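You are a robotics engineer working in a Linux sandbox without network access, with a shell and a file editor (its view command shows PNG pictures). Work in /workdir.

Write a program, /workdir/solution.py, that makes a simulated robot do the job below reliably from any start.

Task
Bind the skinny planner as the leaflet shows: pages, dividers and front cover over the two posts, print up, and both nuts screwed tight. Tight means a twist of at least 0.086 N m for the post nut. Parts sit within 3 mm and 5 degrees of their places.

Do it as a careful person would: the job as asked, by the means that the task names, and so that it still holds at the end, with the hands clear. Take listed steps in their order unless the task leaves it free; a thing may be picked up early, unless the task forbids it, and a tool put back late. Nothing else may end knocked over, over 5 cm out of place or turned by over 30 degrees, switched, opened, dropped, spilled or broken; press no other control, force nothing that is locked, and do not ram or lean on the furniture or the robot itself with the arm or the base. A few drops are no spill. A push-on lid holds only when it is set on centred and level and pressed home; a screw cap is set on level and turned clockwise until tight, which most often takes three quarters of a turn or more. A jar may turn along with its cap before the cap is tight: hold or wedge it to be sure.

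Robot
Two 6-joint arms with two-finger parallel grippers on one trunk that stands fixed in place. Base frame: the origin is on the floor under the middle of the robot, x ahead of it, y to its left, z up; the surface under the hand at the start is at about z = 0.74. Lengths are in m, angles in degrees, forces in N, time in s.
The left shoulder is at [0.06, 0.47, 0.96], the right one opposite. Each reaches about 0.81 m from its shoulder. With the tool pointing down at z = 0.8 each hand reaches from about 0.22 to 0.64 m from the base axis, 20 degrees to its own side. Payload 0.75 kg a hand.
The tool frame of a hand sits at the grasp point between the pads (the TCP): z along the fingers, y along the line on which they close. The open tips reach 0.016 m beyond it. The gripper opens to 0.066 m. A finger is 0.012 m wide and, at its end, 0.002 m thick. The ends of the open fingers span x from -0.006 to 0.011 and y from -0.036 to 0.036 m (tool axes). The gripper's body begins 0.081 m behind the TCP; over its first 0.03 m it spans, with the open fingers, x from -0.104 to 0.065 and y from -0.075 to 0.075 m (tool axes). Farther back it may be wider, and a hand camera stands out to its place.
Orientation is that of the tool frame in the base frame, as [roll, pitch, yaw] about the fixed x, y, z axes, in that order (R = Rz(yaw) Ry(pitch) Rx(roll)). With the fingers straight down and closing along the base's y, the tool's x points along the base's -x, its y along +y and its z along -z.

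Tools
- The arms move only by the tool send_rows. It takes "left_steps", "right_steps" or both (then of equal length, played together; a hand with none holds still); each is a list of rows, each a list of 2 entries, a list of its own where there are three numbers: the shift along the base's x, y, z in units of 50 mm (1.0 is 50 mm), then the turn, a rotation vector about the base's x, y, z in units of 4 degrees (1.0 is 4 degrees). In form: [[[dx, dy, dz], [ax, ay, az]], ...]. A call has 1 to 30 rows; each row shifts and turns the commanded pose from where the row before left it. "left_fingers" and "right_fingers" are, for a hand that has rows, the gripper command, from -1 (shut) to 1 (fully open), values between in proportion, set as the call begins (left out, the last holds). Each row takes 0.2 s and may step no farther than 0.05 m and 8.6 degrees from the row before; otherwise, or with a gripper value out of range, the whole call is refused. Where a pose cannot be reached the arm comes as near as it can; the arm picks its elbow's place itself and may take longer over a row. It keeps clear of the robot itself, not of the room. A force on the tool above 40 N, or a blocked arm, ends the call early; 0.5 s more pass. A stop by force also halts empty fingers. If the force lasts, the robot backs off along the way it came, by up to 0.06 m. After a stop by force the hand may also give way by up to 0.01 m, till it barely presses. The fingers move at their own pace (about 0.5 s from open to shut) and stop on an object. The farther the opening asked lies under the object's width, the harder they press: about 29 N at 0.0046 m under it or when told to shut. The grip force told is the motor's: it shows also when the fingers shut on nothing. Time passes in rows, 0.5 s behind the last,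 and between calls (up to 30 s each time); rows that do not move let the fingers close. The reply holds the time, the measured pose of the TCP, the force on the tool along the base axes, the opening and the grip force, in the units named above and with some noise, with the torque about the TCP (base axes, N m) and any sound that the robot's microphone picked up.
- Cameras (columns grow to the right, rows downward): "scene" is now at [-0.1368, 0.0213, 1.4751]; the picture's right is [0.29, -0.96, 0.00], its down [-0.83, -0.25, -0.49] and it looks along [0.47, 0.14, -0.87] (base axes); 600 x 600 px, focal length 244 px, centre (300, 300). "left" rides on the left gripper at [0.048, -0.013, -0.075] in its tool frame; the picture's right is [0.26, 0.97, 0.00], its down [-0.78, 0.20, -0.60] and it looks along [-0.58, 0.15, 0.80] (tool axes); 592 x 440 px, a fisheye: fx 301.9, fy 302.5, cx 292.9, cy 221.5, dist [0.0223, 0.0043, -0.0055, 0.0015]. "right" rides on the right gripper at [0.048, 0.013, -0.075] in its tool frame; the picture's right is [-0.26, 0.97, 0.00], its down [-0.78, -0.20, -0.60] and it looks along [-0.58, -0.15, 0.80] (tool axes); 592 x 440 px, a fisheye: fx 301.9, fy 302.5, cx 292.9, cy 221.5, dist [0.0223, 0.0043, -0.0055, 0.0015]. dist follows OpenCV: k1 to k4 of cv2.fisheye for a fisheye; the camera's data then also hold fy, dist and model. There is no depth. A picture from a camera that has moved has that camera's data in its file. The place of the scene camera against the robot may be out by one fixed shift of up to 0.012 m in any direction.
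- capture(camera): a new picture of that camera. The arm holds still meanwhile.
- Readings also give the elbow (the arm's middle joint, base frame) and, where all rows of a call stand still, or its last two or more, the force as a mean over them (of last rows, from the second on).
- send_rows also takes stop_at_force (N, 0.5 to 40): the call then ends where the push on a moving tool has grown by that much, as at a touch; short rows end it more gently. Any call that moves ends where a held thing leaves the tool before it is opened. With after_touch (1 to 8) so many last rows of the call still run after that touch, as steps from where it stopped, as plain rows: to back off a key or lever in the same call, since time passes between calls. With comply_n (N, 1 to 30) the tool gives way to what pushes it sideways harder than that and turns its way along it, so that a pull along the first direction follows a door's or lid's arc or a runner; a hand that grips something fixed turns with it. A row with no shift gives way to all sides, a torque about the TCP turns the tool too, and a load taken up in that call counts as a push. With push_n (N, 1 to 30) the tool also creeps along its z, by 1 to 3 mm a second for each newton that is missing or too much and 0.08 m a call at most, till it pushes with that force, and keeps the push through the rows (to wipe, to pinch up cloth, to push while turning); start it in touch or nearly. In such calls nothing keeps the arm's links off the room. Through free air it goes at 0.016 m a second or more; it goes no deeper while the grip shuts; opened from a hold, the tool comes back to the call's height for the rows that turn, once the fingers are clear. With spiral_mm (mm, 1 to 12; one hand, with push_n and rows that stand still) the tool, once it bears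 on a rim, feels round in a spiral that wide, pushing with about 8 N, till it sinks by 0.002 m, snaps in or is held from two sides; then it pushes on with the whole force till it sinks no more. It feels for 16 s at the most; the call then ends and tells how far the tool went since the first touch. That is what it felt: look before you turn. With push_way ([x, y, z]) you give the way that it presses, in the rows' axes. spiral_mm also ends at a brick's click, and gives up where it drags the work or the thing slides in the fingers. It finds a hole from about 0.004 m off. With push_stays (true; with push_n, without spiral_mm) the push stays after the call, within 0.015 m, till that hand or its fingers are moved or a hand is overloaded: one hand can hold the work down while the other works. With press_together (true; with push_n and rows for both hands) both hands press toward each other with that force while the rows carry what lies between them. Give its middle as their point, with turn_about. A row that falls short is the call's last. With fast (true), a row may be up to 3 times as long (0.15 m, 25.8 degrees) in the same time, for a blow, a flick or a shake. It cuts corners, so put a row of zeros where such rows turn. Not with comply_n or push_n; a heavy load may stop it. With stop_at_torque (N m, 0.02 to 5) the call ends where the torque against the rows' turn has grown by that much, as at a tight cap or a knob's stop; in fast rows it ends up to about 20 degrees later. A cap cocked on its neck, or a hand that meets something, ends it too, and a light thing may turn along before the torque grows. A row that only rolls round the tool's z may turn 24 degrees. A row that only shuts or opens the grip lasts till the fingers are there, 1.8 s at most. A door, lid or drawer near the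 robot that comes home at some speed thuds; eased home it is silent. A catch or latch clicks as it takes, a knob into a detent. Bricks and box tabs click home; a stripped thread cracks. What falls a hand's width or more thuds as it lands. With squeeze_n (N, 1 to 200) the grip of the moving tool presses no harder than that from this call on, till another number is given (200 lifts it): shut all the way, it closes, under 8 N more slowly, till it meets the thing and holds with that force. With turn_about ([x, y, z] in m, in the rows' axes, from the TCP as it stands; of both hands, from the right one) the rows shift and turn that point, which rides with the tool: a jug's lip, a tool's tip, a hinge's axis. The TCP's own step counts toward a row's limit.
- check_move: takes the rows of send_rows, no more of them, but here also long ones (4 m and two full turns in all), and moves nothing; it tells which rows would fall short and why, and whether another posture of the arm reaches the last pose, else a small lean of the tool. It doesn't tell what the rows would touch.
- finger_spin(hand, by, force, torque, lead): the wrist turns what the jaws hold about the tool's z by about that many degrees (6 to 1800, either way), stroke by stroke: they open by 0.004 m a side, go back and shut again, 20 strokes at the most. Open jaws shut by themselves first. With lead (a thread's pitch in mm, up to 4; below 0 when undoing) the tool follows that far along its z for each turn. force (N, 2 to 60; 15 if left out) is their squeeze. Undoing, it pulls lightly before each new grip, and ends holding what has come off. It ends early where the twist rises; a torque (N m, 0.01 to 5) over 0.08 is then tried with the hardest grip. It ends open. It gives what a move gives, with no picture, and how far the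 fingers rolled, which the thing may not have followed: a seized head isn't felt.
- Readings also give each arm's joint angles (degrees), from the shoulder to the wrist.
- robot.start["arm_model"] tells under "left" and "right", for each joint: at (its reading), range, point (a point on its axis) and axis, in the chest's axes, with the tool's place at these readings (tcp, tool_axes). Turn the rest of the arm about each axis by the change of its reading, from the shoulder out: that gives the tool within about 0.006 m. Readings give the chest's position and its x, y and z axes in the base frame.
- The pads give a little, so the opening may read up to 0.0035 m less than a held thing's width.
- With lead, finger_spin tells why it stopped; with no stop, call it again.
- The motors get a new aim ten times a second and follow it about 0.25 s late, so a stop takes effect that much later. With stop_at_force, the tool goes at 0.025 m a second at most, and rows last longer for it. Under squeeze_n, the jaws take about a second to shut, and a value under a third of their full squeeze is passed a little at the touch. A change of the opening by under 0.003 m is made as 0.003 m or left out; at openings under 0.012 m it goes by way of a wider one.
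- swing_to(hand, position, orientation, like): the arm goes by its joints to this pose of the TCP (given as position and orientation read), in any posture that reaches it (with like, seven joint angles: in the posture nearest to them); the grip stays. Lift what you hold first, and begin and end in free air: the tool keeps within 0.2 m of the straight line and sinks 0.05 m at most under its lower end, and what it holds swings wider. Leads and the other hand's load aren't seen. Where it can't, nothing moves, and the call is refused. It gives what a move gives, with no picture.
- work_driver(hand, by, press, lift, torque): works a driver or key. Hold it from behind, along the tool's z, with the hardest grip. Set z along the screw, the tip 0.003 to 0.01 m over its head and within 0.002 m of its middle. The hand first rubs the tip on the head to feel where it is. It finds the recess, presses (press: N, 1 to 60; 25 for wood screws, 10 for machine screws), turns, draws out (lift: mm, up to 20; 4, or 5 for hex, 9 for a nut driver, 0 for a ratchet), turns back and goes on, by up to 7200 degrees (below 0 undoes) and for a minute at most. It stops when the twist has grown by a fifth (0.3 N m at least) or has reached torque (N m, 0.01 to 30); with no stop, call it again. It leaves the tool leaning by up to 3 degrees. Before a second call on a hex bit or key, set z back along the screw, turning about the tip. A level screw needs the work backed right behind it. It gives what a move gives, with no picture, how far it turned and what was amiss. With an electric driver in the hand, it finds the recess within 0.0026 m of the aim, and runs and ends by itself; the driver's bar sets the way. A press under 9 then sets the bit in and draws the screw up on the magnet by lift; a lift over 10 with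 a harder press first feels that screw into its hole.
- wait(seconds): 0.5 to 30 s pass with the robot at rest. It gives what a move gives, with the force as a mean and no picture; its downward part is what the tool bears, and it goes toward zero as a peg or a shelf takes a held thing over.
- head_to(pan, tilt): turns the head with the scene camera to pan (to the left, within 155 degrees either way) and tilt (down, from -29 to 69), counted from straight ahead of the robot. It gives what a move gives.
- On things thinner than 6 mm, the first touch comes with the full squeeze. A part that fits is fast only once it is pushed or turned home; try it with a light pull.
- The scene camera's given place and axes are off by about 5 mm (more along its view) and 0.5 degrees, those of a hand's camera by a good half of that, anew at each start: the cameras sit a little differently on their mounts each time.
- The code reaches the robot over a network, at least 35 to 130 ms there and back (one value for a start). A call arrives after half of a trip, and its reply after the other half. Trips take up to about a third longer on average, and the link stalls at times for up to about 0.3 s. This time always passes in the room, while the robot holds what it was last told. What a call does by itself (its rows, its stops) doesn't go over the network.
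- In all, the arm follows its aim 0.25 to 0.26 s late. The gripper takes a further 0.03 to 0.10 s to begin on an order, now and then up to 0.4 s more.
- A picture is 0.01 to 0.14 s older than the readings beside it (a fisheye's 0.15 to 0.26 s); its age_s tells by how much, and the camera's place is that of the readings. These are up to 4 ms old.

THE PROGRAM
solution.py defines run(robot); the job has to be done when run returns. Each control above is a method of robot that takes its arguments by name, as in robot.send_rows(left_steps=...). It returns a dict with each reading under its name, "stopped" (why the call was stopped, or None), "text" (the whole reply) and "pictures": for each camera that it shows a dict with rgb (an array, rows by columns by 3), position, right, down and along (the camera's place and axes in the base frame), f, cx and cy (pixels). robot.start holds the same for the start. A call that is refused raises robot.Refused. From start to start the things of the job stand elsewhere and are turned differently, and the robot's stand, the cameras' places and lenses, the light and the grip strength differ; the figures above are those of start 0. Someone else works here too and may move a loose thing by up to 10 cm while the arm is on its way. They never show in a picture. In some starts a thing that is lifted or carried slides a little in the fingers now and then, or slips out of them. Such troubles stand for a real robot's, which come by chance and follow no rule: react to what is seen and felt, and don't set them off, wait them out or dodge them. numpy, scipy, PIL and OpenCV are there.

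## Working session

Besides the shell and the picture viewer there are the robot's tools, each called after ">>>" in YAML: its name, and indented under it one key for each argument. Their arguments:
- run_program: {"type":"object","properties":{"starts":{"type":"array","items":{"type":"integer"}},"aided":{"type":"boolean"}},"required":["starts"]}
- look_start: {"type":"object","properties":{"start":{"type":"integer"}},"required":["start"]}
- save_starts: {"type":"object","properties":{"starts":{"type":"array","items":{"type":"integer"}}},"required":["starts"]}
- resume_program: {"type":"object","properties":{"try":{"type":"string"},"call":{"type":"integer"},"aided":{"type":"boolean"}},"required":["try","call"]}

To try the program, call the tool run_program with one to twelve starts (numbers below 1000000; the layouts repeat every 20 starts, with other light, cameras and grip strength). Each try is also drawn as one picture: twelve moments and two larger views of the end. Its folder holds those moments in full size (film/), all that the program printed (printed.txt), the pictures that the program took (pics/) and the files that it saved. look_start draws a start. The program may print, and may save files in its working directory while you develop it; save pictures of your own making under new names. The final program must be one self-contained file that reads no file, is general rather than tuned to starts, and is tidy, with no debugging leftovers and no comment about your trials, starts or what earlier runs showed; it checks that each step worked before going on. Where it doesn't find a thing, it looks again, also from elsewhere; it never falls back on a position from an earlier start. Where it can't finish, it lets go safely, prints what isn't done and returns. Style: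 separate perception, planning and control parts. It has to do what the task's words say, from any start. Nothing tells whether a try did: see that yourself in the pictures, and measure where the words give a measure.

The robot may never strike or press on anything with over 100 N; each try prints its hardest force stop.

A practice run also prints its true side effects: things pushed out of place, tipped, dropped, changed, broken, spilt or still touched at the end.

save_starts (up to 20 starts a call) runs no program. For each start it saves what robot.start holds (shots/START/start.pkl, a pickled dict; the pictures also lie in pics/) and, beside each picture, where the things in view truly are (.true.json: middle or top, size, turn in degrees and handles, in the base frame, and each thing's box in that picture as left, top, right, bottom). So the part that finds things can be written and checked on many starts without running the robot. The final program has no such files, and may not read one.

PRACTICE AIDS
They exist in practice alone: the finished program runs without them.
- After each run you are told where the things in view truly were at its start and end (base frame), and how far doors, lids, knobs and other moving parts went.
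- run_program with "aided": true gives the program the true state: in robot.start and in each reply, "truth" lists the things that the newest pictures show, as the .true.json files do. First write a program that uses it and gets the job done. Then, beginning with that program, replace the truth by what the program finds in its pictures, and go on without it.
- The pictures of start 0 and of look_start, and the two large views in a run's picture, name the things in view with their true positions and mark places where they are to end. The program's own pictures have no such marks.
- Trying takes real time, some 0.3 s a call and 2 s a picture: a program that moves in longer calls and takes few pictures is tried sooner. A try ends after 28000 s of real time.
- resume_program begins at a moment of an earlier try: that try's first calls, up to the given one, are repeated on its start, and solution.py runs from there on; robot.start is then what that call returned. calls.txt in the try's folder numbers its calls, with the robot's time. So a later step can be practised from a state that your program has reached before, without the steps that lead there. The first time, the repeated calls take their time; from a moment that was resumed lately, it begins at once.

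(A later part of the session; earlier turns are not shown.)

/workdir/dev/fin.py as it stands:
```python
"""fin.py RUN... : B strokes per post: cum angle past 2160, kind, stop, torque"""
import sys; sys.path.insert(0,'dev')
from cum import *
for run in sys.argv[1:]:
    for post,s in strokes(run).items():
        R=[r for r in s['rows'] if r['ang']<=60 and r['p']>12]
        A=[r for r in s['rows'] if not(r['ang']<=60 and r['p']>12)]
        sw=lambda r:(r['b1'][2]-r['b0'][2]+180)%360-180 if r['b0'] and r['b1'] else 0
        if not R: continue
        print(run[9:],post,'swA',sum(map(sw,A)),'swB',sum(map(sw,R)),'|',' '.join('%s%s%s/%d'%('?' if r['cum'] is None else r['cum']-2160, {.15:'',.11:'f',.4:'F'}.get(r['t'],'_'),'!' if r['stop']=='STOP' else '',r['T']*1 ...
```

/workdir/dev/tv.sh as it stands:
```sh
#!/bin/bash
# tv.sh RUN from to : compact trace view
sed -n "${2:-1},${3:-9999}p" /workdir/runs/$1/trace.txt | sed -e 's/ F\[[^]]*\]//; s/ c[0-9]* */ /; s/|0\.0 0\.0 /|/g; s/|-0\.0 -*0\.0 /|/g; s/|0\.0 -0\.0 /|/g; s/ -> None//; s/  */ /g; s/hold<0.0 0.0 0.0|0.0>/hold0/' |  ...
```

>>> run_program:
  starts: [540,541,542,543,545,547,549,550,553,555,556,558]
  aided: true

```text
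start 540: the program ran to its end; ended at 1991 s after 1270 calls; force stops 0; side effects: none; picture: runs/026_start540/film.png
truly, at the start (base frame, m): back cover middle [0.342, 0.254, 0.757], turned -20.0 degrees; note page block middle [0.325, 0.515, 0.76], turned -92.0 degrees; teal tab divider middle [0.344, -0.141, 0.759], turned -95.0 degrees; week page block middle [0.322, 0.429, 0.76], turned -92.0 degrees; orange tab divider middle [0.358, 0.031, 0.759], turned -95.0 degrees; month page block middle [0.327, 0.601, 0.76], turned -92.0 degrees; striped front cover middle [0.345, -0.055, 0.759], turned -95.0 degrees; post nut middle [0.227, 0.422, 0.751], turned -62.0 degrees; post nut middle [0.241, -0.046, 0.751], turned 85.0 degrees; cover tray middle [0.33, -0.053, 0.749], turned -95.0 degrees; planner leaflet middle [0.645, 0.236, 0.873], turned -100.0 degrees; page tray middle [0.31, 0.515, 0.749], turned -92.0 degrees
truly, at the end (base frame, m): back cover middle [0.354, 0.336, 0.757], turned -175.0 degrees; note page block middle [0.354, 0.336, 0.745], turned -176.0 degrees; teal tab divider middle [0.355, 0.331, 0.749], turned -177.0 degrees; week page block middle [0.354, 0.337, 0.753], turned -177.0 degrees; orange tab divider middle [0.355, 0.331, 0.757], turned -177.0 degrees; month page block middle [0.354, 0.337, 0.761], turned -177.0 degrees; striped front cover middle [0.354, 0.337, 0.765], turned -177.0 degrees; post nut middle [0.37, 0.374, 0.772], turned -65.0 degrees; post nut middle [0.376, 0.302, 0.772], turned 138.0 degrees; page tray middle [0.311, 0.527, 0.749], turned -90.0 degrees; folded teal t-shirt middle [0.53, -0.405, 0.771], turned -89.0 degrees; folded teal t-shirt middle [0.54, -0.401, 0.75], turned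 -91.0 degrees; cover tray middle [0.331, -0.053, 0.749], turned -95.0 degrees; planner leaflet middle [0.645, 0.236, 0.873], turned -100.0 degrees
Setback: dev drop.
Setback: dev drop.
Setback: the nut didn't go onto its post.
The planner is bound and both nuts are tight.

start 541: the program ran to its end; ended at 2116 s after 1274 calls; force stops 0; side effects: none; picture: runs/026_start541/film.png
truly, at the start (base frame, m): back cover middle [0.439, 0.24, 0.757], turned 125.0 degrees; note page block middle [0.387, 0.571, 0.76], turned -97.0 degrees; teal tab divider middle [0.385, -0.123, 0.759], turned -87.0 degrees; week page block middle [0.377, 0.486, 0.76], turned -97.0 degrees; orange tab divider middle [0.376, 0.049, 0.759], turned -87.0 degrees; month page block middle [0.398, 0.657, 0.76], turned -97.0 degrees; striped front cover middle [0.375, -0.037, 0.759], turned -87.0 degrees; post nut middle [0.286, 0.523, 0.751], turned -22.0 degrees; post nut middle [0.287, -0.033, 0.751], turned 138.0 degrees; cover tray middle [0.36, -0.038, 0.749], turned -87.0 degrees; planner leaflet middle [0.686, 0.274, 0.873], turned -82.0 degrees
truly, at the end (base frame, m): back cover middle [0.419, 0.339, 0.757], turned 52.0 degrees; teal tab divider middle [0.414, 0.343, 0.749], turned 52.0 degrees; orange tab divider middle [0.415, 0.342, 0.757], turned 52.0 degrees; month page block middle [0.419, 0.339, 0.761], turned 52.0 degrees; striped front cover middle [0.419, 0.338, 0.765], turned 51.0 degrees; post nut middle [0.436, 0.302, 0.772], turned 121.0 degrees; post nut middle [0.38, 0.347, 0.772], turned -173.0 degrees; page tray middle [0.372, 0.573, 0.749], turned -97.0 degrees; planner leaflet middle [0.686, 0.274, 0.873], turned -82.0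 degrees; folded teal t-shirt middle [0.58, -0.355, 0.771], turned -89.0 degrees; cover tray middle [0.359, -0.043, 0.749], turned -86.0 degrees; folded teal t-shirt middle [0.59, -0.351, 0.75], turned -91.0 degrees
Setback: dev drop.
Setback: dev drop.
Setback: the nut isn't between the fingers.
Setback: the nut isn't between the fingers.
Setback: the nut isn't between the fingers.
Setback: the nut isn't between the fingers.
Setback: the nut isn't between the fingers.
Setback: the nut isn't between the fingers.
Setback: the nut isn't between the fingers.
Setback: the nut isn't between the fingers.
Setback: the nut isn't between the fingers.
ABORTED by dev cap

start 542: the program ran to its end; ended at 2966 s after 1765 calls; force stops 0; side effects: none; picture: runs/026_start542/film.png
truly, at the start (base frame, m): back cover middle [0.419, 0.195, 0.757], turned -165.0 degrees; note page block middle [0.326, 0.487, 0.76], turned -88.0 degrees; teal tab divider middle [0.361, -0.145, 0.759], turned -93.0 degrees; week page block middle [0.329, 0.401, 0.76], turned -88.0 degrees; orange tab divider middle [0.371, 0.026, 0.759], turned -93.0 degrees; month page block middle [0.323, 0.573, 0.76], turned -88.0 degrees; striped front cover middle [0.36, -0.059, 0.759], turned -93.0 degrees; post nut middle [0.241, 0.453, 0.751], turned 52.0 degrees; post nut middle [0.255, -0.053, 0.751], turned 87.0 degrees; cover tray middle [0.345, -0.058, 0.749], turned -93.0 degrees; planner leaflet middle [0.634, 0.226, 0.873], turned -85.0 degrees; folded teal t-shirt middle [0.53, -0.405, 0.771], turned -89.0 degrees; folded teal t-shirt middle [0.54, -0.401, 0.75], turned -91.0 degrees
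truly, at the end (base frame, m): back cover middle [0.351, 0.249, 0.757], turned 27.0 degrees; teal tab divider middle [0.348, 0.254, 0.749], turned 27.0 degrees; orange tab divider middle [0.348, 0.254, 0.757], turned 27.0 degrees; month page block middle [0.351, 0.248, 0.761], turned 27.0 degrees; striped front cover middle [0.351, 0.248, 0.765], turned 27.0 degrees; post nut middle [0.351, 0.209, 0.772], turned 95.0 degrees; post nut middle [0.318, 0.273, 0.772], turned -46.0 degrees; page tray middle [0.311, 0.486, 0.749], turned -88.0 degrees; folded teal t-shirt middle [0.53, -0.405, 0.771], turned -89.0 degrees; folded teal t-shirt middle [0.54, -0.401, 0.75], turned -91.0 degrees; cover tray middle [0.346, -0.06, 0.749], turned -94.0 degrees; planner leaflet middle [0.634, 0.226, 0.873], turned -85.0 degrees
Setback: dev drop.
Setback: dev drop.
Setback: the front cover didn't go onto the posts.
Setback: the front cover didn't go onto the posts.
Setback: the fingers didn't get down round the front cover.
Setback: the front cover didn't go onto the posts.
Setback: the nut isn't between the fingers.
The planner is bound and both nuts are tight.

start 543: the program ran to its end; ended at 1909 s after 1253 calls; force stops 0; side effects: none; picture: runs/026_start543/film.png
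truly, at the start (base frame, m): back cover middle [0.391, 0.192, 0.757], turned -122.0 degrees; note page block middle [0.388, 0.49, 0.76], turned -91.0 degrees; teal tab divider middle [0.412, -0.163, 0.759], turned -82.0 degrees; week page block middle [0.387, 0.404, 0.76], turned -91.0 degrees; orange tab divider middle [0.389, 0.008, 0.759], turned -82.0 degrees; month page block middle [0.39, 0.576, 0.76], turned -91.0 degrees; striped front cover middle [0.395, -0.078, 0.759], turned -82.0 degrees; post nut middle [0.294, 0.419, 0.751], turned 158.0 degrees; post nut middle [0.291, -0.093, 0.751], turned 98.0 degrees; cover tray middle [0.38, -0.08, 0.749], turned -82.0 degrees; planner leaflet middle [0.664, 0.165, 0.873], turned -86.0 degrees; page tray middle [0.373, 0.49, 0.749], turned -91.0 degrees
truly, at the end (base frame, m): back cover middle [0.343, 0.158, 0.757], turned 132.0 degrees; note page block middle [0.343, 0.158, 0.745], turned 133.0 degrees; teal tab divider middle [0.338, 0.154, 0.749], turned 132.0 degrees; week page block middle [0.342, 0.157, 0.753], turned 132.0 degrees; orange tab divider middle [0.338, 0.154, 0.757], turned 132.0 degrees; month page block middle [0.343, 0.158, 0.761], turned 132.0 degrees; striped front cover middle [0.343, 0.158, 0.765], turned 132.0 degrees; post nut middle [0.382, 0.168, 0.772], turned -99.0 degrees; post nut middle [0.329, 0.12, 0.772], turned 86.0 degrees; page tray middle [0.373, 0.49, 0.749], turned -91.0 degrees; folded teal t-shirt middle [0.58, -0.455, 0.771], turned -89.0 degrees; folded teal t-shirt middle [0.59, -0.451, 0.75], turned -91.0 degrees; cover tray middle [0.38, -0.082, 0.749], turned -82.0 degrees
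Setback: dev drop.
Setback: dev drop.
The planner is bound and both nuts are tight.

start 545: the program ran to its end; ended at 1979 s after 1327 calls; force stops 0; side effects: none; picture: runs/026_start545/film.png
truly, at the start (base frame, m): back cover middle [0.462, 0.265, 0.757], turned 32.0 degrees; note page block middle [0.44, 0.489, 0.76], turned -90.0 degrees; teal tab divider middle [0.426, -0.152, 0.759], turned -95.0 degrees; week page block middle [0.44, 0.403, 0.76], turned -90.0 degrees; orange tab divider middle [0.441, 0.02, 0.759], turned -95.0 degrees; month page block middle [0.44, 0.575, 0.76], turned -90.0 degrees; striped front cover middle [0.428, -0.065, 0.759], turned -95.0 degrees; post nut middle [0.335, 0.489, 0.751], turned 90.0 degrees; post nut middle [0.324, -0.057, 0.751], turned 85.0 degrees; cover tray middle [0.413, -0.064, 0.749], turned -95.0 degrees; page tray middle [0.425, 0.489, 0.749], turned -90.0 degrees; planner leaflet middle [0.734, 0.23, 0.873], turned -87.0 degrees
truly, at the end (base frame, m): back cover middle [0.488, 0.333, 0.757], turned -96.0 degrees; note page block middle [0.488, 0.333, 0.745], turned -97.0 degrees; teal tab divider middle [0.493, 0.332, 0.749], turned -97.0 degrees; week page block middle [0.488, 0.333, 0.753], turned -97.0 degrees; orange tab divider middle [0.494, 0.332, 0.757], turned -97.0 degrees; month page block middle [0.488, 0.333, 0.761], turned -97.0 degrees; striped front cover middle [0.488, 0.333, 0.765], turned -97.0 degrees; post nut middle [0.454, 0.355, 0.772], turned -46.0 degrees; post nut middle [0.525, 0.347, 0.772], turned 5.0 degrees; page tray middle [0.424, 0.499, 0.749], turned -89.0 degrees; folded teal t-shirt middle [0.63, -0.405, 0.771], turned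 -89.0 degrees; folded teal t-shirt middle [0.64, -0.401, 0.75], turned -91.0 degrees; cover tray middle [0.412, -0.063, 0.749], turned -95.0 degrees
Setback: dev drop.
Setback: dev drop.
The planner is bound and both nuts are tight.

start 547: the program ran to its end; ended at 2171 s after 1476 calls; force stops 0; side effects: none; picture: runs/026_start547/film.png
truly, at the start (base frame, m): back cover middle [0.446, 0.244, 0.757], turned -100.0 degrees; note page block middle [0.41, 0.509, 0.76], turned -87.0 degrees; teal tab divider middle [0.385, -0.057, 0.759], turned -95.0 degrees; week page block middle [0.413, 0.424, 0.76], turned -87.0 degrees; orange tab divider middle [0.401, 0.114, 0.759], turned -95.0 degrees; month page block middle [0.406, 0.595, 0.76], turned -87.0 degrees; striped front cover middle [0.388, 0.029, 0.759], turned -95.0 degrees; post nut middle [0.313, 0.419, 0.751], turned 38.0 degrees; post nut middle [0.283, 0.039, 0.751], turned 85.0 degrees; planner leaflet middle [0.657, 0.283, 0.873], turned -89.0 degrees; cover tray middle [0.373, 0.031, 0.749], turned -95.0 degrees; page tray middle [0.395, 0.509, 0.749], turned -87.0 degrees
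truly, at the end (base frame, m): back cover middle [0.452, 0.275, 0.757], turned 175.0 degrees; note page block middle [0.451, 0.274, 0.745], turned 175.0 degrees; teal tab divider middle [0.451, 0.268, 0.749], turned 175.0 degrees; week page block middle [0.452, 0.274, 0.753], turned 175.0 degrees; orange tab divider middle [0.452, 0.268, 0.757], turned 175.0 degrees; month page block middle [0.452, 0.274, 0.761], turned 175.0 degrees; striped front cover middle [0.452, 0.274, 0.765], turned 175.0 degrees; post nut middle [0.473, 0.309, 0.772], turned 155.0 degrees; post nut middle [0.467, 0.237, 0.772], turned 129.0 degrees; page tray middle [0.395, 0.509, 0.749], turned -87.0 degrees; folded teal t-shirt middle [0.58, -0.355, 0.771], turned -89.0 degrees; folded teal t-shirt middle [0.59, -0.351, 0.75], turned -91.0 degrees; planner leaflet middle [0.657, 0.283, 0.873], turned -89.0 degrees
Setback: dev drop.
Setback: dev drop.
Setback: the nut can't be found or reached.
solution.py:2238: UserWarning: Gimbal lock detected. Setting third angle to zero since it is not possible to uniquely determine all angles.
  if isinstance(x,(list,tuple)): return '['+', '.join(_sh(y) for y in x)+']'
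solution.py:2245: UserWarning: Gimbal lock detected. Setting third angle to zero since it is not possible to uniquely determine all angles.
  args=' '.join(s for s in map(_sh,a) if s!='.')
solution.py:2235: UserWarning: Gimbal lock detected. Setting third angle to zero since it is not possible to uniquely determine all angles.
  if isinstance(x,Leg): return 'leg %.1f %s hold%s %s->%s %s'%(x.cost,x.arm.hand,_sh(x.hold),_sh(x.start),_sh(x.end),'DRAG' if x.is_drag else 'last' if x.onward is None else 'relay')
The planner is bound and both nuts are tight.

start 549: the program ran to its end; ended at 1882 s after 1212 calls; force stops 0; side effects: none; picture: runs/026_start549/film.png
truly, at the start (base frame, m): back cover middle [0.38, 0.185, 0.757], turned -117.0 degrees; note page block middle [0.391, 0.454, 0.76], turned -90.0 degrees; teal tab divider middle [0.41, -0.107, 0.759], turned -90.0 degrees; week page block middle [0.391, 0.368, 0.76], turned -90.0 degrees; orange tab divider middle [0.411, 0.065, 0.759], turned -90.0 degrees; month page block middle [0.391, 0.54, 0.76], turned -90.0 degrees; striped front cover middle [0.405, -0.021, 0.759], turned -90.0 degrees; post nut middle [0.271, 0.42, 0.751], turned -90.0 degrees; post nut middle [0.3, -0.02, 0.751], turned 90.0 degrees; cover tray middle [0.39, -0.021, 0.749], turned -90.0 degrees; page tray middle [0.376, 0.454, 0.749], turned -90.0 degrees; planner leaflet middle [0.66, 0.222, 0.873], turned -85.0 degrees; folded teal t-shirt middle [0.58, -0.405, 0.771], turned -89.0 degrees
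truly, at the end (base frame, m): back cover middle [0.375, 0.222, 0.757], turned 127.0 degrees; note page block middle [0.375, 0.221, 0.745], turned 126.0 degrees; teal tab divider middle [0.37, 0.218, 0.749], turned 126.0 degrees; week page block middle [0.375, 0.221, 0.753], turned 126.0 degrees; orange tab divider middle [0.371, 0.218, 0.757], turned 126.0 degrees; month page block middle [0.375, 0.222, 0.761], turned 126.0 degrees; striped front cover middle [0.376, 0.222, 0.765], turned 126.0 degrees; post nut middle [0.415, 0.229, 0.772], turned -28.0 degrees; post nut middle [0.358, 0.185, 0.772], turned 165.0 degrees; page tray middle [0.376, 0.454, 0.749], turned -90.0 degrees; folded teal t-shirt middle [0.58, -0.405, 0.771], turned -89.0 degrees; folded teal t-shirt middle [0.59, -0.401, 0.75], turned -91.0 degrees; planner leaflet middle [0.66, 0.222, 0.873], turned -85.0 degrees
Setback: dev drop.
Setback: the left arm fell short (stopped in row 7 (left hand): the held thing left the tool; the commanded pose is now the measured one).
Setback: the fingers didn't close on the week pages.
Setback: dev drop.
The planner is bound and both nuts are tight.

start 550: the program ran to its end; ended at 2967 s after 1859 calls; force stops 0; side effects: none; picture: runs/026_start550/film.png
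truly, at the start (base frame, m): back cover middle [0.379, 0.146, 0.757], turned 172.0 degrees; note page block middle [0.391, 0.451, 0.76], turned -82.0 degrees; teal tab divider middle [0.422, -0.257, 0.759], turned -83.0 degrees; week page block middle [0.404, 0.366, 0.76], turned -82.0 degrees; orange tab divider middle [0.402, -0.086, 0.759], turned -83.0 degrees; month page block middle [0.378, 0.536, 0.76], turned -82.0 degrees; striped front cover middle [0.406, -0.172, 0.759], turned -83.0 degrees; post nut middle [0.31, 0.418, 0.751], turned -95.0 degrees; post nut middle [0.302, -0.185, 0.751], turned 97.0 degrees; cover tray middle [0.391, -0.174, 0.749], turned -83.0 degrees; folded teal t-shirt middle [0.58, -0.505, 0.771], turned -89.0 degrees; folded teal t-shirt middle [0.59, -0.501, 0.75], turned -91.0 degrees
truly, at the end (base frame, m): back cover middle [0.338, 0.232, 0.757], turned 40.0 degrees; teal tab divider middle [0.335, 0.235, 0.749], turned 41.0 degrees; week page block middle [0.338, 0.231, 0.753], turned 41.0 degrees; orange tab divider middle [0.334, 0.235, 0.757], turned 40.0 degrees; month page block middle [0.337, 0.231, 0.761], turned 40.0 degrees; striped front cover middle [0.338, 0.23, 0.765], turned 40.0 degrees; post nut middle [0.347, 0.192, 0.772], turned -28.0 degrees; post nut middle [0.301, 0.248, 0.772], turned 174.0 degrees; page tray middle [0.376, 0.455, 0.749], turned -83.0 degrees; cover tray middle [0.391, -0.174, 0.749], turned -83.0 degrees; folded teal t-shirt middle [0.58, -0.505, 0.771], turned -89.0 degrees; planner leaflet middle [0.7, 0.136, 0.873], turned -95.0 degrees; folded teal t-shirt middle [0.59, -0.501, 0.75], turned -91.0 degrees
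Setback: dev drop.
Setback: dev drop.
Setback: the orange divider didn't go onto the posts.
Setback: the orange divider didn't go onto the posts.
Setback: the front cover didn't go onto the posts.
Setback: the nut isn't between the fingers.
Setback: the nut doesn't get tight.
Setback: the nut doesn't get tight.
Setback: the nut doesn't get tight.
Setback: the nut doesn't get tight.
Setback: the nut doesn't get tight.
ABORTED by dev cap

start 553: the program ran to its end; ended at 1893 s after 1280 calls; force stops 0; side effects: none; picture: runs/026_start553/film.png
truly, at the start (base frame, m): back cover middle [0.404, 0.14, 0.757], turned -134.0 degrees; note page block middle [0.417, 0.408, 0.76], turned -89.0 degrees; teal tab divider middle [0.408, -0.192, 0.759], turned -87.0 degrees; week page block middle [0.419, 0.322, 0.76], turned -89.0 degrees; orange tab divider middle [0.398, -0.021, 0.759], turned -87.0 degrees; month page block middle [0.416, 0.494, 0.76], turned -89.0 degrees; striped front cover middle [0.397, -0.107, 0.759], turned -87.0 degrees; post nut middle [0.317, 0.379, 0.751], turned -133.0 degrees; post nut middle [0.293, -0.113, 0.751], turned 93.0 degrees; cover tray middle [0.382, -0.108, 0.749], turned -87.0 degrees
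truly, at the end (base frame, m): back cover middle [0.353, 0.151, 0.757], turned 121.0 degrees; note page block middle [0.352, 0.15, 0.745], turned 121.0 degrees; teal tab divider middle [0.348, 0.146, 0.749], turned 122.0 degrees; week page block middle [0.352, 0.149, 0.753], turned 122.0 degrees; orange tab divider middle [0.348, 0.146, 0.757], turned 122.0 degrees; month page block middle [0.352, 0.149, 0.761], turned 122.0 degrees; striped front cover middle [0.352, 0.149, 0.765], turned 122.0 degrees; post nut middle [0.393, 0.154, 0.772], turned -3.0 degrees; post nut middle [0.332, 0.116, 0.772], turned -113.0 degrees; page tray middle [0.402, 0.408, 0.749], turned -89.0 degrees; folded teal t-shirt middle [0.58, -0.455, 0.771], turned -89.0 degrees; cover tray middle [0.382, -0.108, 0.749], turned -87.0 degrees; folded teal t-shirt middle [0.59, -0.451, 0.75], turned -91.0 degrees
Setback: dev drop.
Setback: dev drop.
The planner is bound and both nuts are tight.

start 555: the program ran to its end; ended at 1903 s after 1225 calls; force stops 0; side effects: none; picture: runs/026_start555/film.png
truly, at the start (base frame, m): back cover middle [0.367, 0.223, 0.757], turned -94.0 degrees; note page block middle [0.354, 0.507, 0.76], turned -89.0 degrees; teal tab divider middle [0.364, -0.134, 0.759], turned -91.0 degrees; week page block middle [0.356, 0.421, 0.76], turned -89.0 degrees; orange tab divider middle [0.366, 0.038, 0.759], turned -91.0 degrees; month page block middle [0.352, 0.593, 0.76], turned -89.0 degrees; striped front cover middle [0.36, -0.048, 0.759], turned -91.0 degrees; post nut middle [0.247, 0.426, 0.751], turned 0.0 degrees; post nut middle [0.241, -0.066, 0.751], turned 13.0 degrees; cover tray middle [0.345, -0.048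, 0.749], turned -91.0 degrees; folded teal t-shirt middle [0.53, -0.405, 0.771], turned -89.0 degrees; folded teal t-shirt middle [0.54, -0.401, 0.75], turned -91.0 degrees; planner leaflet middle [0.626, 0.237, 0.873], turned -96.0 degrees; page tray middle [0.339, 0.507, 0.749], turned -89.0 degrees
truly, at the end (base frame, m): back cover middle [0.376, 0.25, 0.757], turned 142.0 degrees; teal tab divider middle [0.372, 0.246, 0.749], turned 142.0 degrees; week page block middle [0.377, 0.25, 0.753], turned 142.0 degrees; orange tab divider middle [0.372, 0.247, 0.757], turned 142.0 degrees; month page block middle [0.376, 0.251, 0.761], turned 142.0 degrees; striped front cover middle [0.376, 0.251, 0.765], turned 142.0 degrees; post nut middle [0.412, 0.267, 0.772], turned 73.0 degrees; post nut middle [0.368, 0.21, 0.772], turned 118.0 degrees; page tray middle [0.339, 0.507, 0.749], turned -89.0 degrees; folded teal t-shirt middle [0.53, -0.405, 0.771], turned -89.0 degrees; folded teal t-shirt middle [0.54, -0.401, 0.75], turned -91.0 degrees; planner leaflet middle [0.626, 0.237, 0.873], turned -96.0 degrees; cover tray middle [0.344, -0.046, 0.749], turned -91.0 degrees
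Setback: dev drop.
Setback: dev drop.
The planner is bound and both nuts are tight.

start 556: the program ran to its end; ended at 2296 s after 1593 calls; force stops 4, the hardest at 52 N; side effects: none; picture: runs/026_start556/film.png
truly, at the start (base frame, m): back cover middle [0.418, 0.218, 0.757], turned 32.0 degrees; note page block middle [0.413, 0.445, 0.76], turned -96.0 degrees; teal tab divider middle [0.385, -0.132, 0.759], turned -94.0 degrees; week page block middle [0.404, 0.359, 0.76], turned -96.0 degrees; orange tab divider middle [0.396, 0.039, 0.759], turned -94.0 degrees; month page block middle [0.422, 0.53, 0.76], turned -96.0 degrees; striped front cover middle [0.385, -0.046, 0.759], turned -94.0 degrees; post nut middle [0.3, 0.386, 0.751], turned 20.0 degrees; post nut middle [0.28, -0.039, 0.751], turned 86.0 degrees; planner leaflet middle [0.678, 0.177, 0.873], turned -92.0 degrees; cover tray middle [0.37, -0.045, 0.749], turned -94.0 degrees; page tray middle [0.398, 0.446, 0.749], turned -96.0 degrees
truly, at the end (base frame, m): back cover middle [0.382, 0.302, 0.757], turned -97.0 degrees; teal tab divider middle [0.388, 0.302, 0.749], turned -98.0 degrees; week page block middle [0.382, 0.303, 0.753], turned -97.0 degrees; orange tab divider middle [0.389, 0.302, 0.757], turned -97.0 degrees; striped front cover middle [0.384, 0.303, 0.765], turned -97.0 degrees; post nut middle [0.421, 0.316, 0.772], turned -138.0 degrees; post nut middle [0.349, 0.325, 0.772], turned -137.0 degrees; page tray middle [0.394, 0.463, 0.749], turned -96.0 degrees; folded teal t-shirt middle [0.58, -0.455, 0.771], turned -89.0 degrees; folded teal t-shirt middle [0.59, -0.451, 0.75], turned -91.0 degrees; cover tray middle [0.37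, -0.045, 0.749], turned -94.0 degrees
Setback: dev drop.
Setback: dev drop.
Setback: the nut didn't stay on its post.
Setback: the nut can't be found or reached.
Setback: the left arm fell short (stopped in row 5 (left hand): the force on the tool passed its limit at 52 N (the readings are from after the stop); the commanded pose is now the measured one).
Setback: the left arm fell short (stopped in row 8 (left hand): the force on the tool passed its limit at 46 N (the readings are from after the stop); the commanded pose is now the measured one).
Setback: the fingers didn't close on the nut.
Setback: the left arm fell short (stopped in row 8 (left hand): the force on the tool passed its limit at 43 N (the readings are from after the stop); the commanded pose is now the measured one).
Setback: the left arm fell short (stopped in row 6 (left hand): the force on the tool passed its limit at 45 N (the readings are from after the stop); the commanded pose is now the measured one).
The planner is bound and both nuts are tight.

start 558: the program ran to its end; ended at 969 s after 530 calls; force stops 0; side effects: none; picture: runs/026_start558/film.png
truly, at the start (base frame, m): back cover middle [0.358, 0.273, 0.757], turned 101.0 degrees; note page block middle [0.344, 0.522, 0.76], turned -95.0 degrees; teal tab divider middle [0.358, -0.051, 0.759], turned -83.0 degrees; week page block middle [0.336, 0.437, 0.76], turned -95.0 degrees; orange tab divider middle [0.339, 0.119, 0.759], turned -83.0 degrees; month page block middle [0.351, 0.608, 0.76], turned -95.0 degrees; striped front cover middle [0.343, 0.033, 0.759], turned -83.0 degrees; post nut middle [0.251, 0.413, 0.751], turned 177.0 degrees; post nut middle [0.248, 0.033, 0.751], turned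 -97.0 degrees; cover tray middle [0.328, 0.032, 0.749], turned -83.0 degrees; page tray middle [0.329, 0.524, 0.749], turned -95.0 degrees; planner leaflet middle [0.636, 0.291, 0.873], turned -93.0 degrees
truly, at the end (base frame, m): back cover middle [0.372, 0.284, 0.757], turned 99.0 degrees; note page block middle [0.389, 0.285, 0.764], turned 99.0 degrees; teal tab divider middle [0.358, -0.051, 0.759], turned -83.0 degrees; week page block middle [0.336, 0.437, 0.76], turned -95.0 degrees; orange tab divider middle [0.339, 0.119, 0.759], turned -83.0 degrees; month page block middle [0.351, 0.608, 0.76], turned -95.0 degrees; striped front cover middle [0.343, 0.033, 0.759], turned -83.0 degrees; post nut middle [0.251, 0.413, 0.751], turned 177.0 degrees; post nut middle [0.248, 0.033, 0.751], turned -97.0 degrees; page tray middle [0.329, 0.524, 0.749], turned -95.0 degrees; folded teal t-shirt middle [0.53, -0.355, 0.771], turned -89.0 degrees; folded teal t-shirt middle [0.54, -0.351, 0.75], turned -91.0 degrees; planner leaflet middle [0.636, 0.291, 0.873], turned -93.0 degrees; cover tray middle [0.328, 0.032, 0.749], turned -83.0 degrees
Setback: dev drop.
Setback: the fingers didn't close on the note pages.
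Setback: the left arm fell short (stopped in row 4 (left hand): the held thing left the tool; the commanded pose is now the measured one).
Setback: the left arm fell short (stopped in row 5 (left hand): the held thing left the tool; the commanded pose is now the measured one).
Setback: the note pages can't be found or reached.
Setback: the back cover can't be found.
Setback: the note pages can't be found or reached.
Setback: the note pages can't be found or reached.
Setback: the note pages can't be found or reached.
Setback: the note pages can't be found or reached.
Not done: the note pages not bound, the teal divider not bound, the week pages not bound, the orange divider not bound, the month pages not bound, the front cover not bound, nut 1 not tight, nut 2 not tight.
```

```bash
cd /workdir; python dev/fin.py $(ls runs | grep ^026) 2>&1 | cut -c1-250; dev/tv.sh 026_start541 1 9999 180 | grep -B14 -A14 -m1 "PRINT Setback: the nut isn't" | grep -v "TRUE" | cut -c1-170
```

```text
540 0 swA 48 swB -43 | -95/26 -55!/-17 0/30 56/17 106/22 157/15 184f!/-22 213f/18 240f/25 252f/17 250f!/-21 251f!/-24 252F/26 252F/32 252F/38 252F/30
540 1 swA -67 swB -92 | -74!/-21 -25/24 28/15 81/10 127/13 172/17 221/12 248f/5 275f/17 276f!/-21 277f!/-20 276f!/-33 277F/24 276F/18 276F/28 276F!/-31 277F/30
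541 0 swA -9 swB -49 | -54/16 -2/18 49/21 92/23 143/19 193/18 219f/22 247f/20 260f!/-12 258f!/-11 259f!/-10 259f!/-20 259f!/-9 259F/18 260F/26
541 1 swA -8 swB -7 | -67/20 -39!/-28 12/19
542 0 swA -48 swB -59 | -51/20 2/32 50/24 103/27 157/6 207/8 212f!/-12 239f/14 244f!/-21 255f!/-20 252f!/-22 254f!/-13 254f!/-17 255f!/-22 256f!/-5 253f!/-22 253F/20 254F/35
542 1 swA -15 swB -48 | -41/23 12/10 67/21 112!/-18 165/20 221/20 236f!/-6 261f!/-11 278f!/-18 298f!/-17 317f!/-19 314f!/-8 317F/35 317F/27 317F/20
543 0 swA -5 swB -59 | -53/25 -7/17 45!/-22 87!/-18 137!/-4 184!/-22 228/24 247f/20 248f!/-18 248f!/-13 247f!/-16 247F/31 248F/20 248F/43
543 1 swA -1 swB -42 | -48/18 0/19 51/15 100!/-27 154/18 205/18 254/19 283f/15 312f/16 341f/14 371f/4 400f/14 429f/16 459f/4 468f/15 468f!/-12 467f!/-19 468F/19 469F/23
545 0 swA -4 swB -44 | -38/21 15/20 68/20 118/15 171/21 225/27 253f/23 279f/25 307f/18 336f/15 363f/21 390f/23 410f!/-18 435f/26 463f/19 478f/15 476f!/-19 478F/14 478F/27 479F/26
545 1 swA -53 swB -33 | -48/13 -4/19 48/24 98/18 148/16 200/21 248/24 272f/20 301f/27 303f!/-13 302f!/-9 303F/16 302F/13
547 0 swA -8 swB -7 | -70!/-20 -26/30 29/20 67/32 99!/-19 140!/-13 189/35 216f!/-22 246f/19 274f/18 281f!/-12 281f/23 279f!/-18 281F/17 280F/25
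547 1 swA 1 swB -74 | -58/19 -15/12 21/19 43/21 73!/-25 85!/-22 129/28 177!/-2 183f!/-16 186f!/-17 192f!/-18 198f!/-22 203f!/-14 210f!/-23 238f/32 251f!/-22 257f!/-20 267f!/-17 276F/40 276F/37 277F/48
549 0 swA 3 swB -18 | -41/23 11/12 64/22 118/12 166/25 218/20 247f/19 264f!/-16 263f!/-15 263f!/-16 263f/17 263f!/-18 263f!/-12 264F/21 263F/19
549 1 swA -2 swB -124 | -38/16 13/9 60/20 108/11 135/9 178/26 215/12 243f/26 271f/23 280f!/-23 309f/16 312f!/-18 312f!/-22 312F/19 312F/31 313F/23 311F/33
550 0 swA -19 swB -84 | -48/18 5/26 60/28 111/22 164/24 217/17 244f/23 260f/32 261f/21 259f!/-27 260f!/-18 259f!/-25 260f!/-19 260f/14 261f!/-19 259f!/-28 261F/28 260F/24 260F/26
550 1 swA -11 swB -13 | -50/15 3/20 57/17 105/15 154/20 206/26 234f/13 262f/25 295f!/5 315f/21 343f/17 369f/21 398f/25 428f/13 460f/19 489f/17 520f/14 550f/17 578f/11 611f/12 637f/14 666f/27 695f/26 724f/21 758f/5 787f/20 819f/12 848f/15 876f/20
553 0 swA -5 swB -56 | -46/32 6/34 47!/-18 97!/-18 148!/-20 200/15 205f!/-6 230f/30 256f/36 259f!/-17 259f!/-25 259f!/-18 259f!/-19 259f!/-17 259f!/-17 260f!/-15 259f!/-28 258f!/-16 259F/30 259F/42 259F/43 259F/44
553 1 swA -15 swB -14 | -35/27 14/32 67/31 119/31 171/31 224/24 253f/21 284f/17 315f/16 326f/28 325f!/-28 326f/23 326f!/-18 326F/24 326F/38
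555 0 swA -12 swB -34 | -42/13 12/19 63/20 109/19 163/28 214/19 216f!/-15 237f!/-11 264f/12 263f!/-9 263f!/-14 261f!/-9 263f!/-13 263f!/-11 262f!/-22 264f!/-18 264F/26 264F/17
555 1 swA -4 swB -72 | -51/16 -13/14 32/11 81/28 131/20 182/11 231/13 259f/19 283f!/-20 288f!/-18 300f!/-21 300f!/-15 301F/31 301F/17 301F/15 301F/16
556 0 swA -8 swB -40 | -48/21 5/28 58/21 108/26 160/30 211/30 218f!/-19 245f/23 263f/17 261f!/-23 263f!/-13 261f!/-20 261f!/-18 262f!/-20 261f!/-17 262f!/-21 260f!/-13 263F/27 263F/22 262F/22
556 1 swA -9 swB -68 | -57/13 -3/28 49/27 93/22 145/26 198/23 220f/26 248f/32 258f!/-17 278f/27 290f!/-11 300f/20 299f!/-11 300F/18 300F/20 301F/17 301F/28
1555.4 p212 = turn_nut 36/54 t0.150 p16 STOP left 11 z782.1 w13.9 T0.04 -> z782.4 w13.9 F[4.3 -0.5 2.4] T-0.29
1561.8 p213 = sight_round_post front cover <412.0 332.1 767.0|140.1> 
1561.8 p213 > has_nut 1
1573.1 p215 = sight_stack front cover <412.0 332.1 767.0|140.1> -> fit 0.99 <410.6 329.2 766.6|-0.0 0.1 141.0> 
1573.1 p215 = has_nut -> True 
1581.3 p216 = sight_round_post front cover <410.7 329.2 767.0|141.0> -> fit 0.85 <411.0 329.9 766.1|-0.1 -0.1 141.0> 
1587.8 p217 = sight_round_post front cover <411.0 329.9 767.0|141.0> 
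1587.8 p217 ! tighten Setback the nut isn't between the fingers
1587.8 p217 ! fit_nut Setback the nut isn't between the fingers
1587.8 p217 PRINT Setback: the nut isn't between the fingers.
1592.9 p217 > fit_nut 1
1592.9 p217 > make_room 
1592.9 p217 > has_nut 1
1602.5 p219 = sight_stack front cover <411.0 329.9 767.0|141.0> -> fit 0.99 <410.8 329.1 766.4|0.0 0.1 141.0> 
1602.5 p219 = has_nut -> True 
1602.5 p219 > run_down 1 <371.4 338.2 775.0|141.0>
1602.5 p219 > tighten 1
1610.9 p221 = sight_round_post front cover <410.9 329.1 767.0|141.0> -> fit 0.86 <411.1 329.8 766.0|-0.1 -0.1 141.0> 
```

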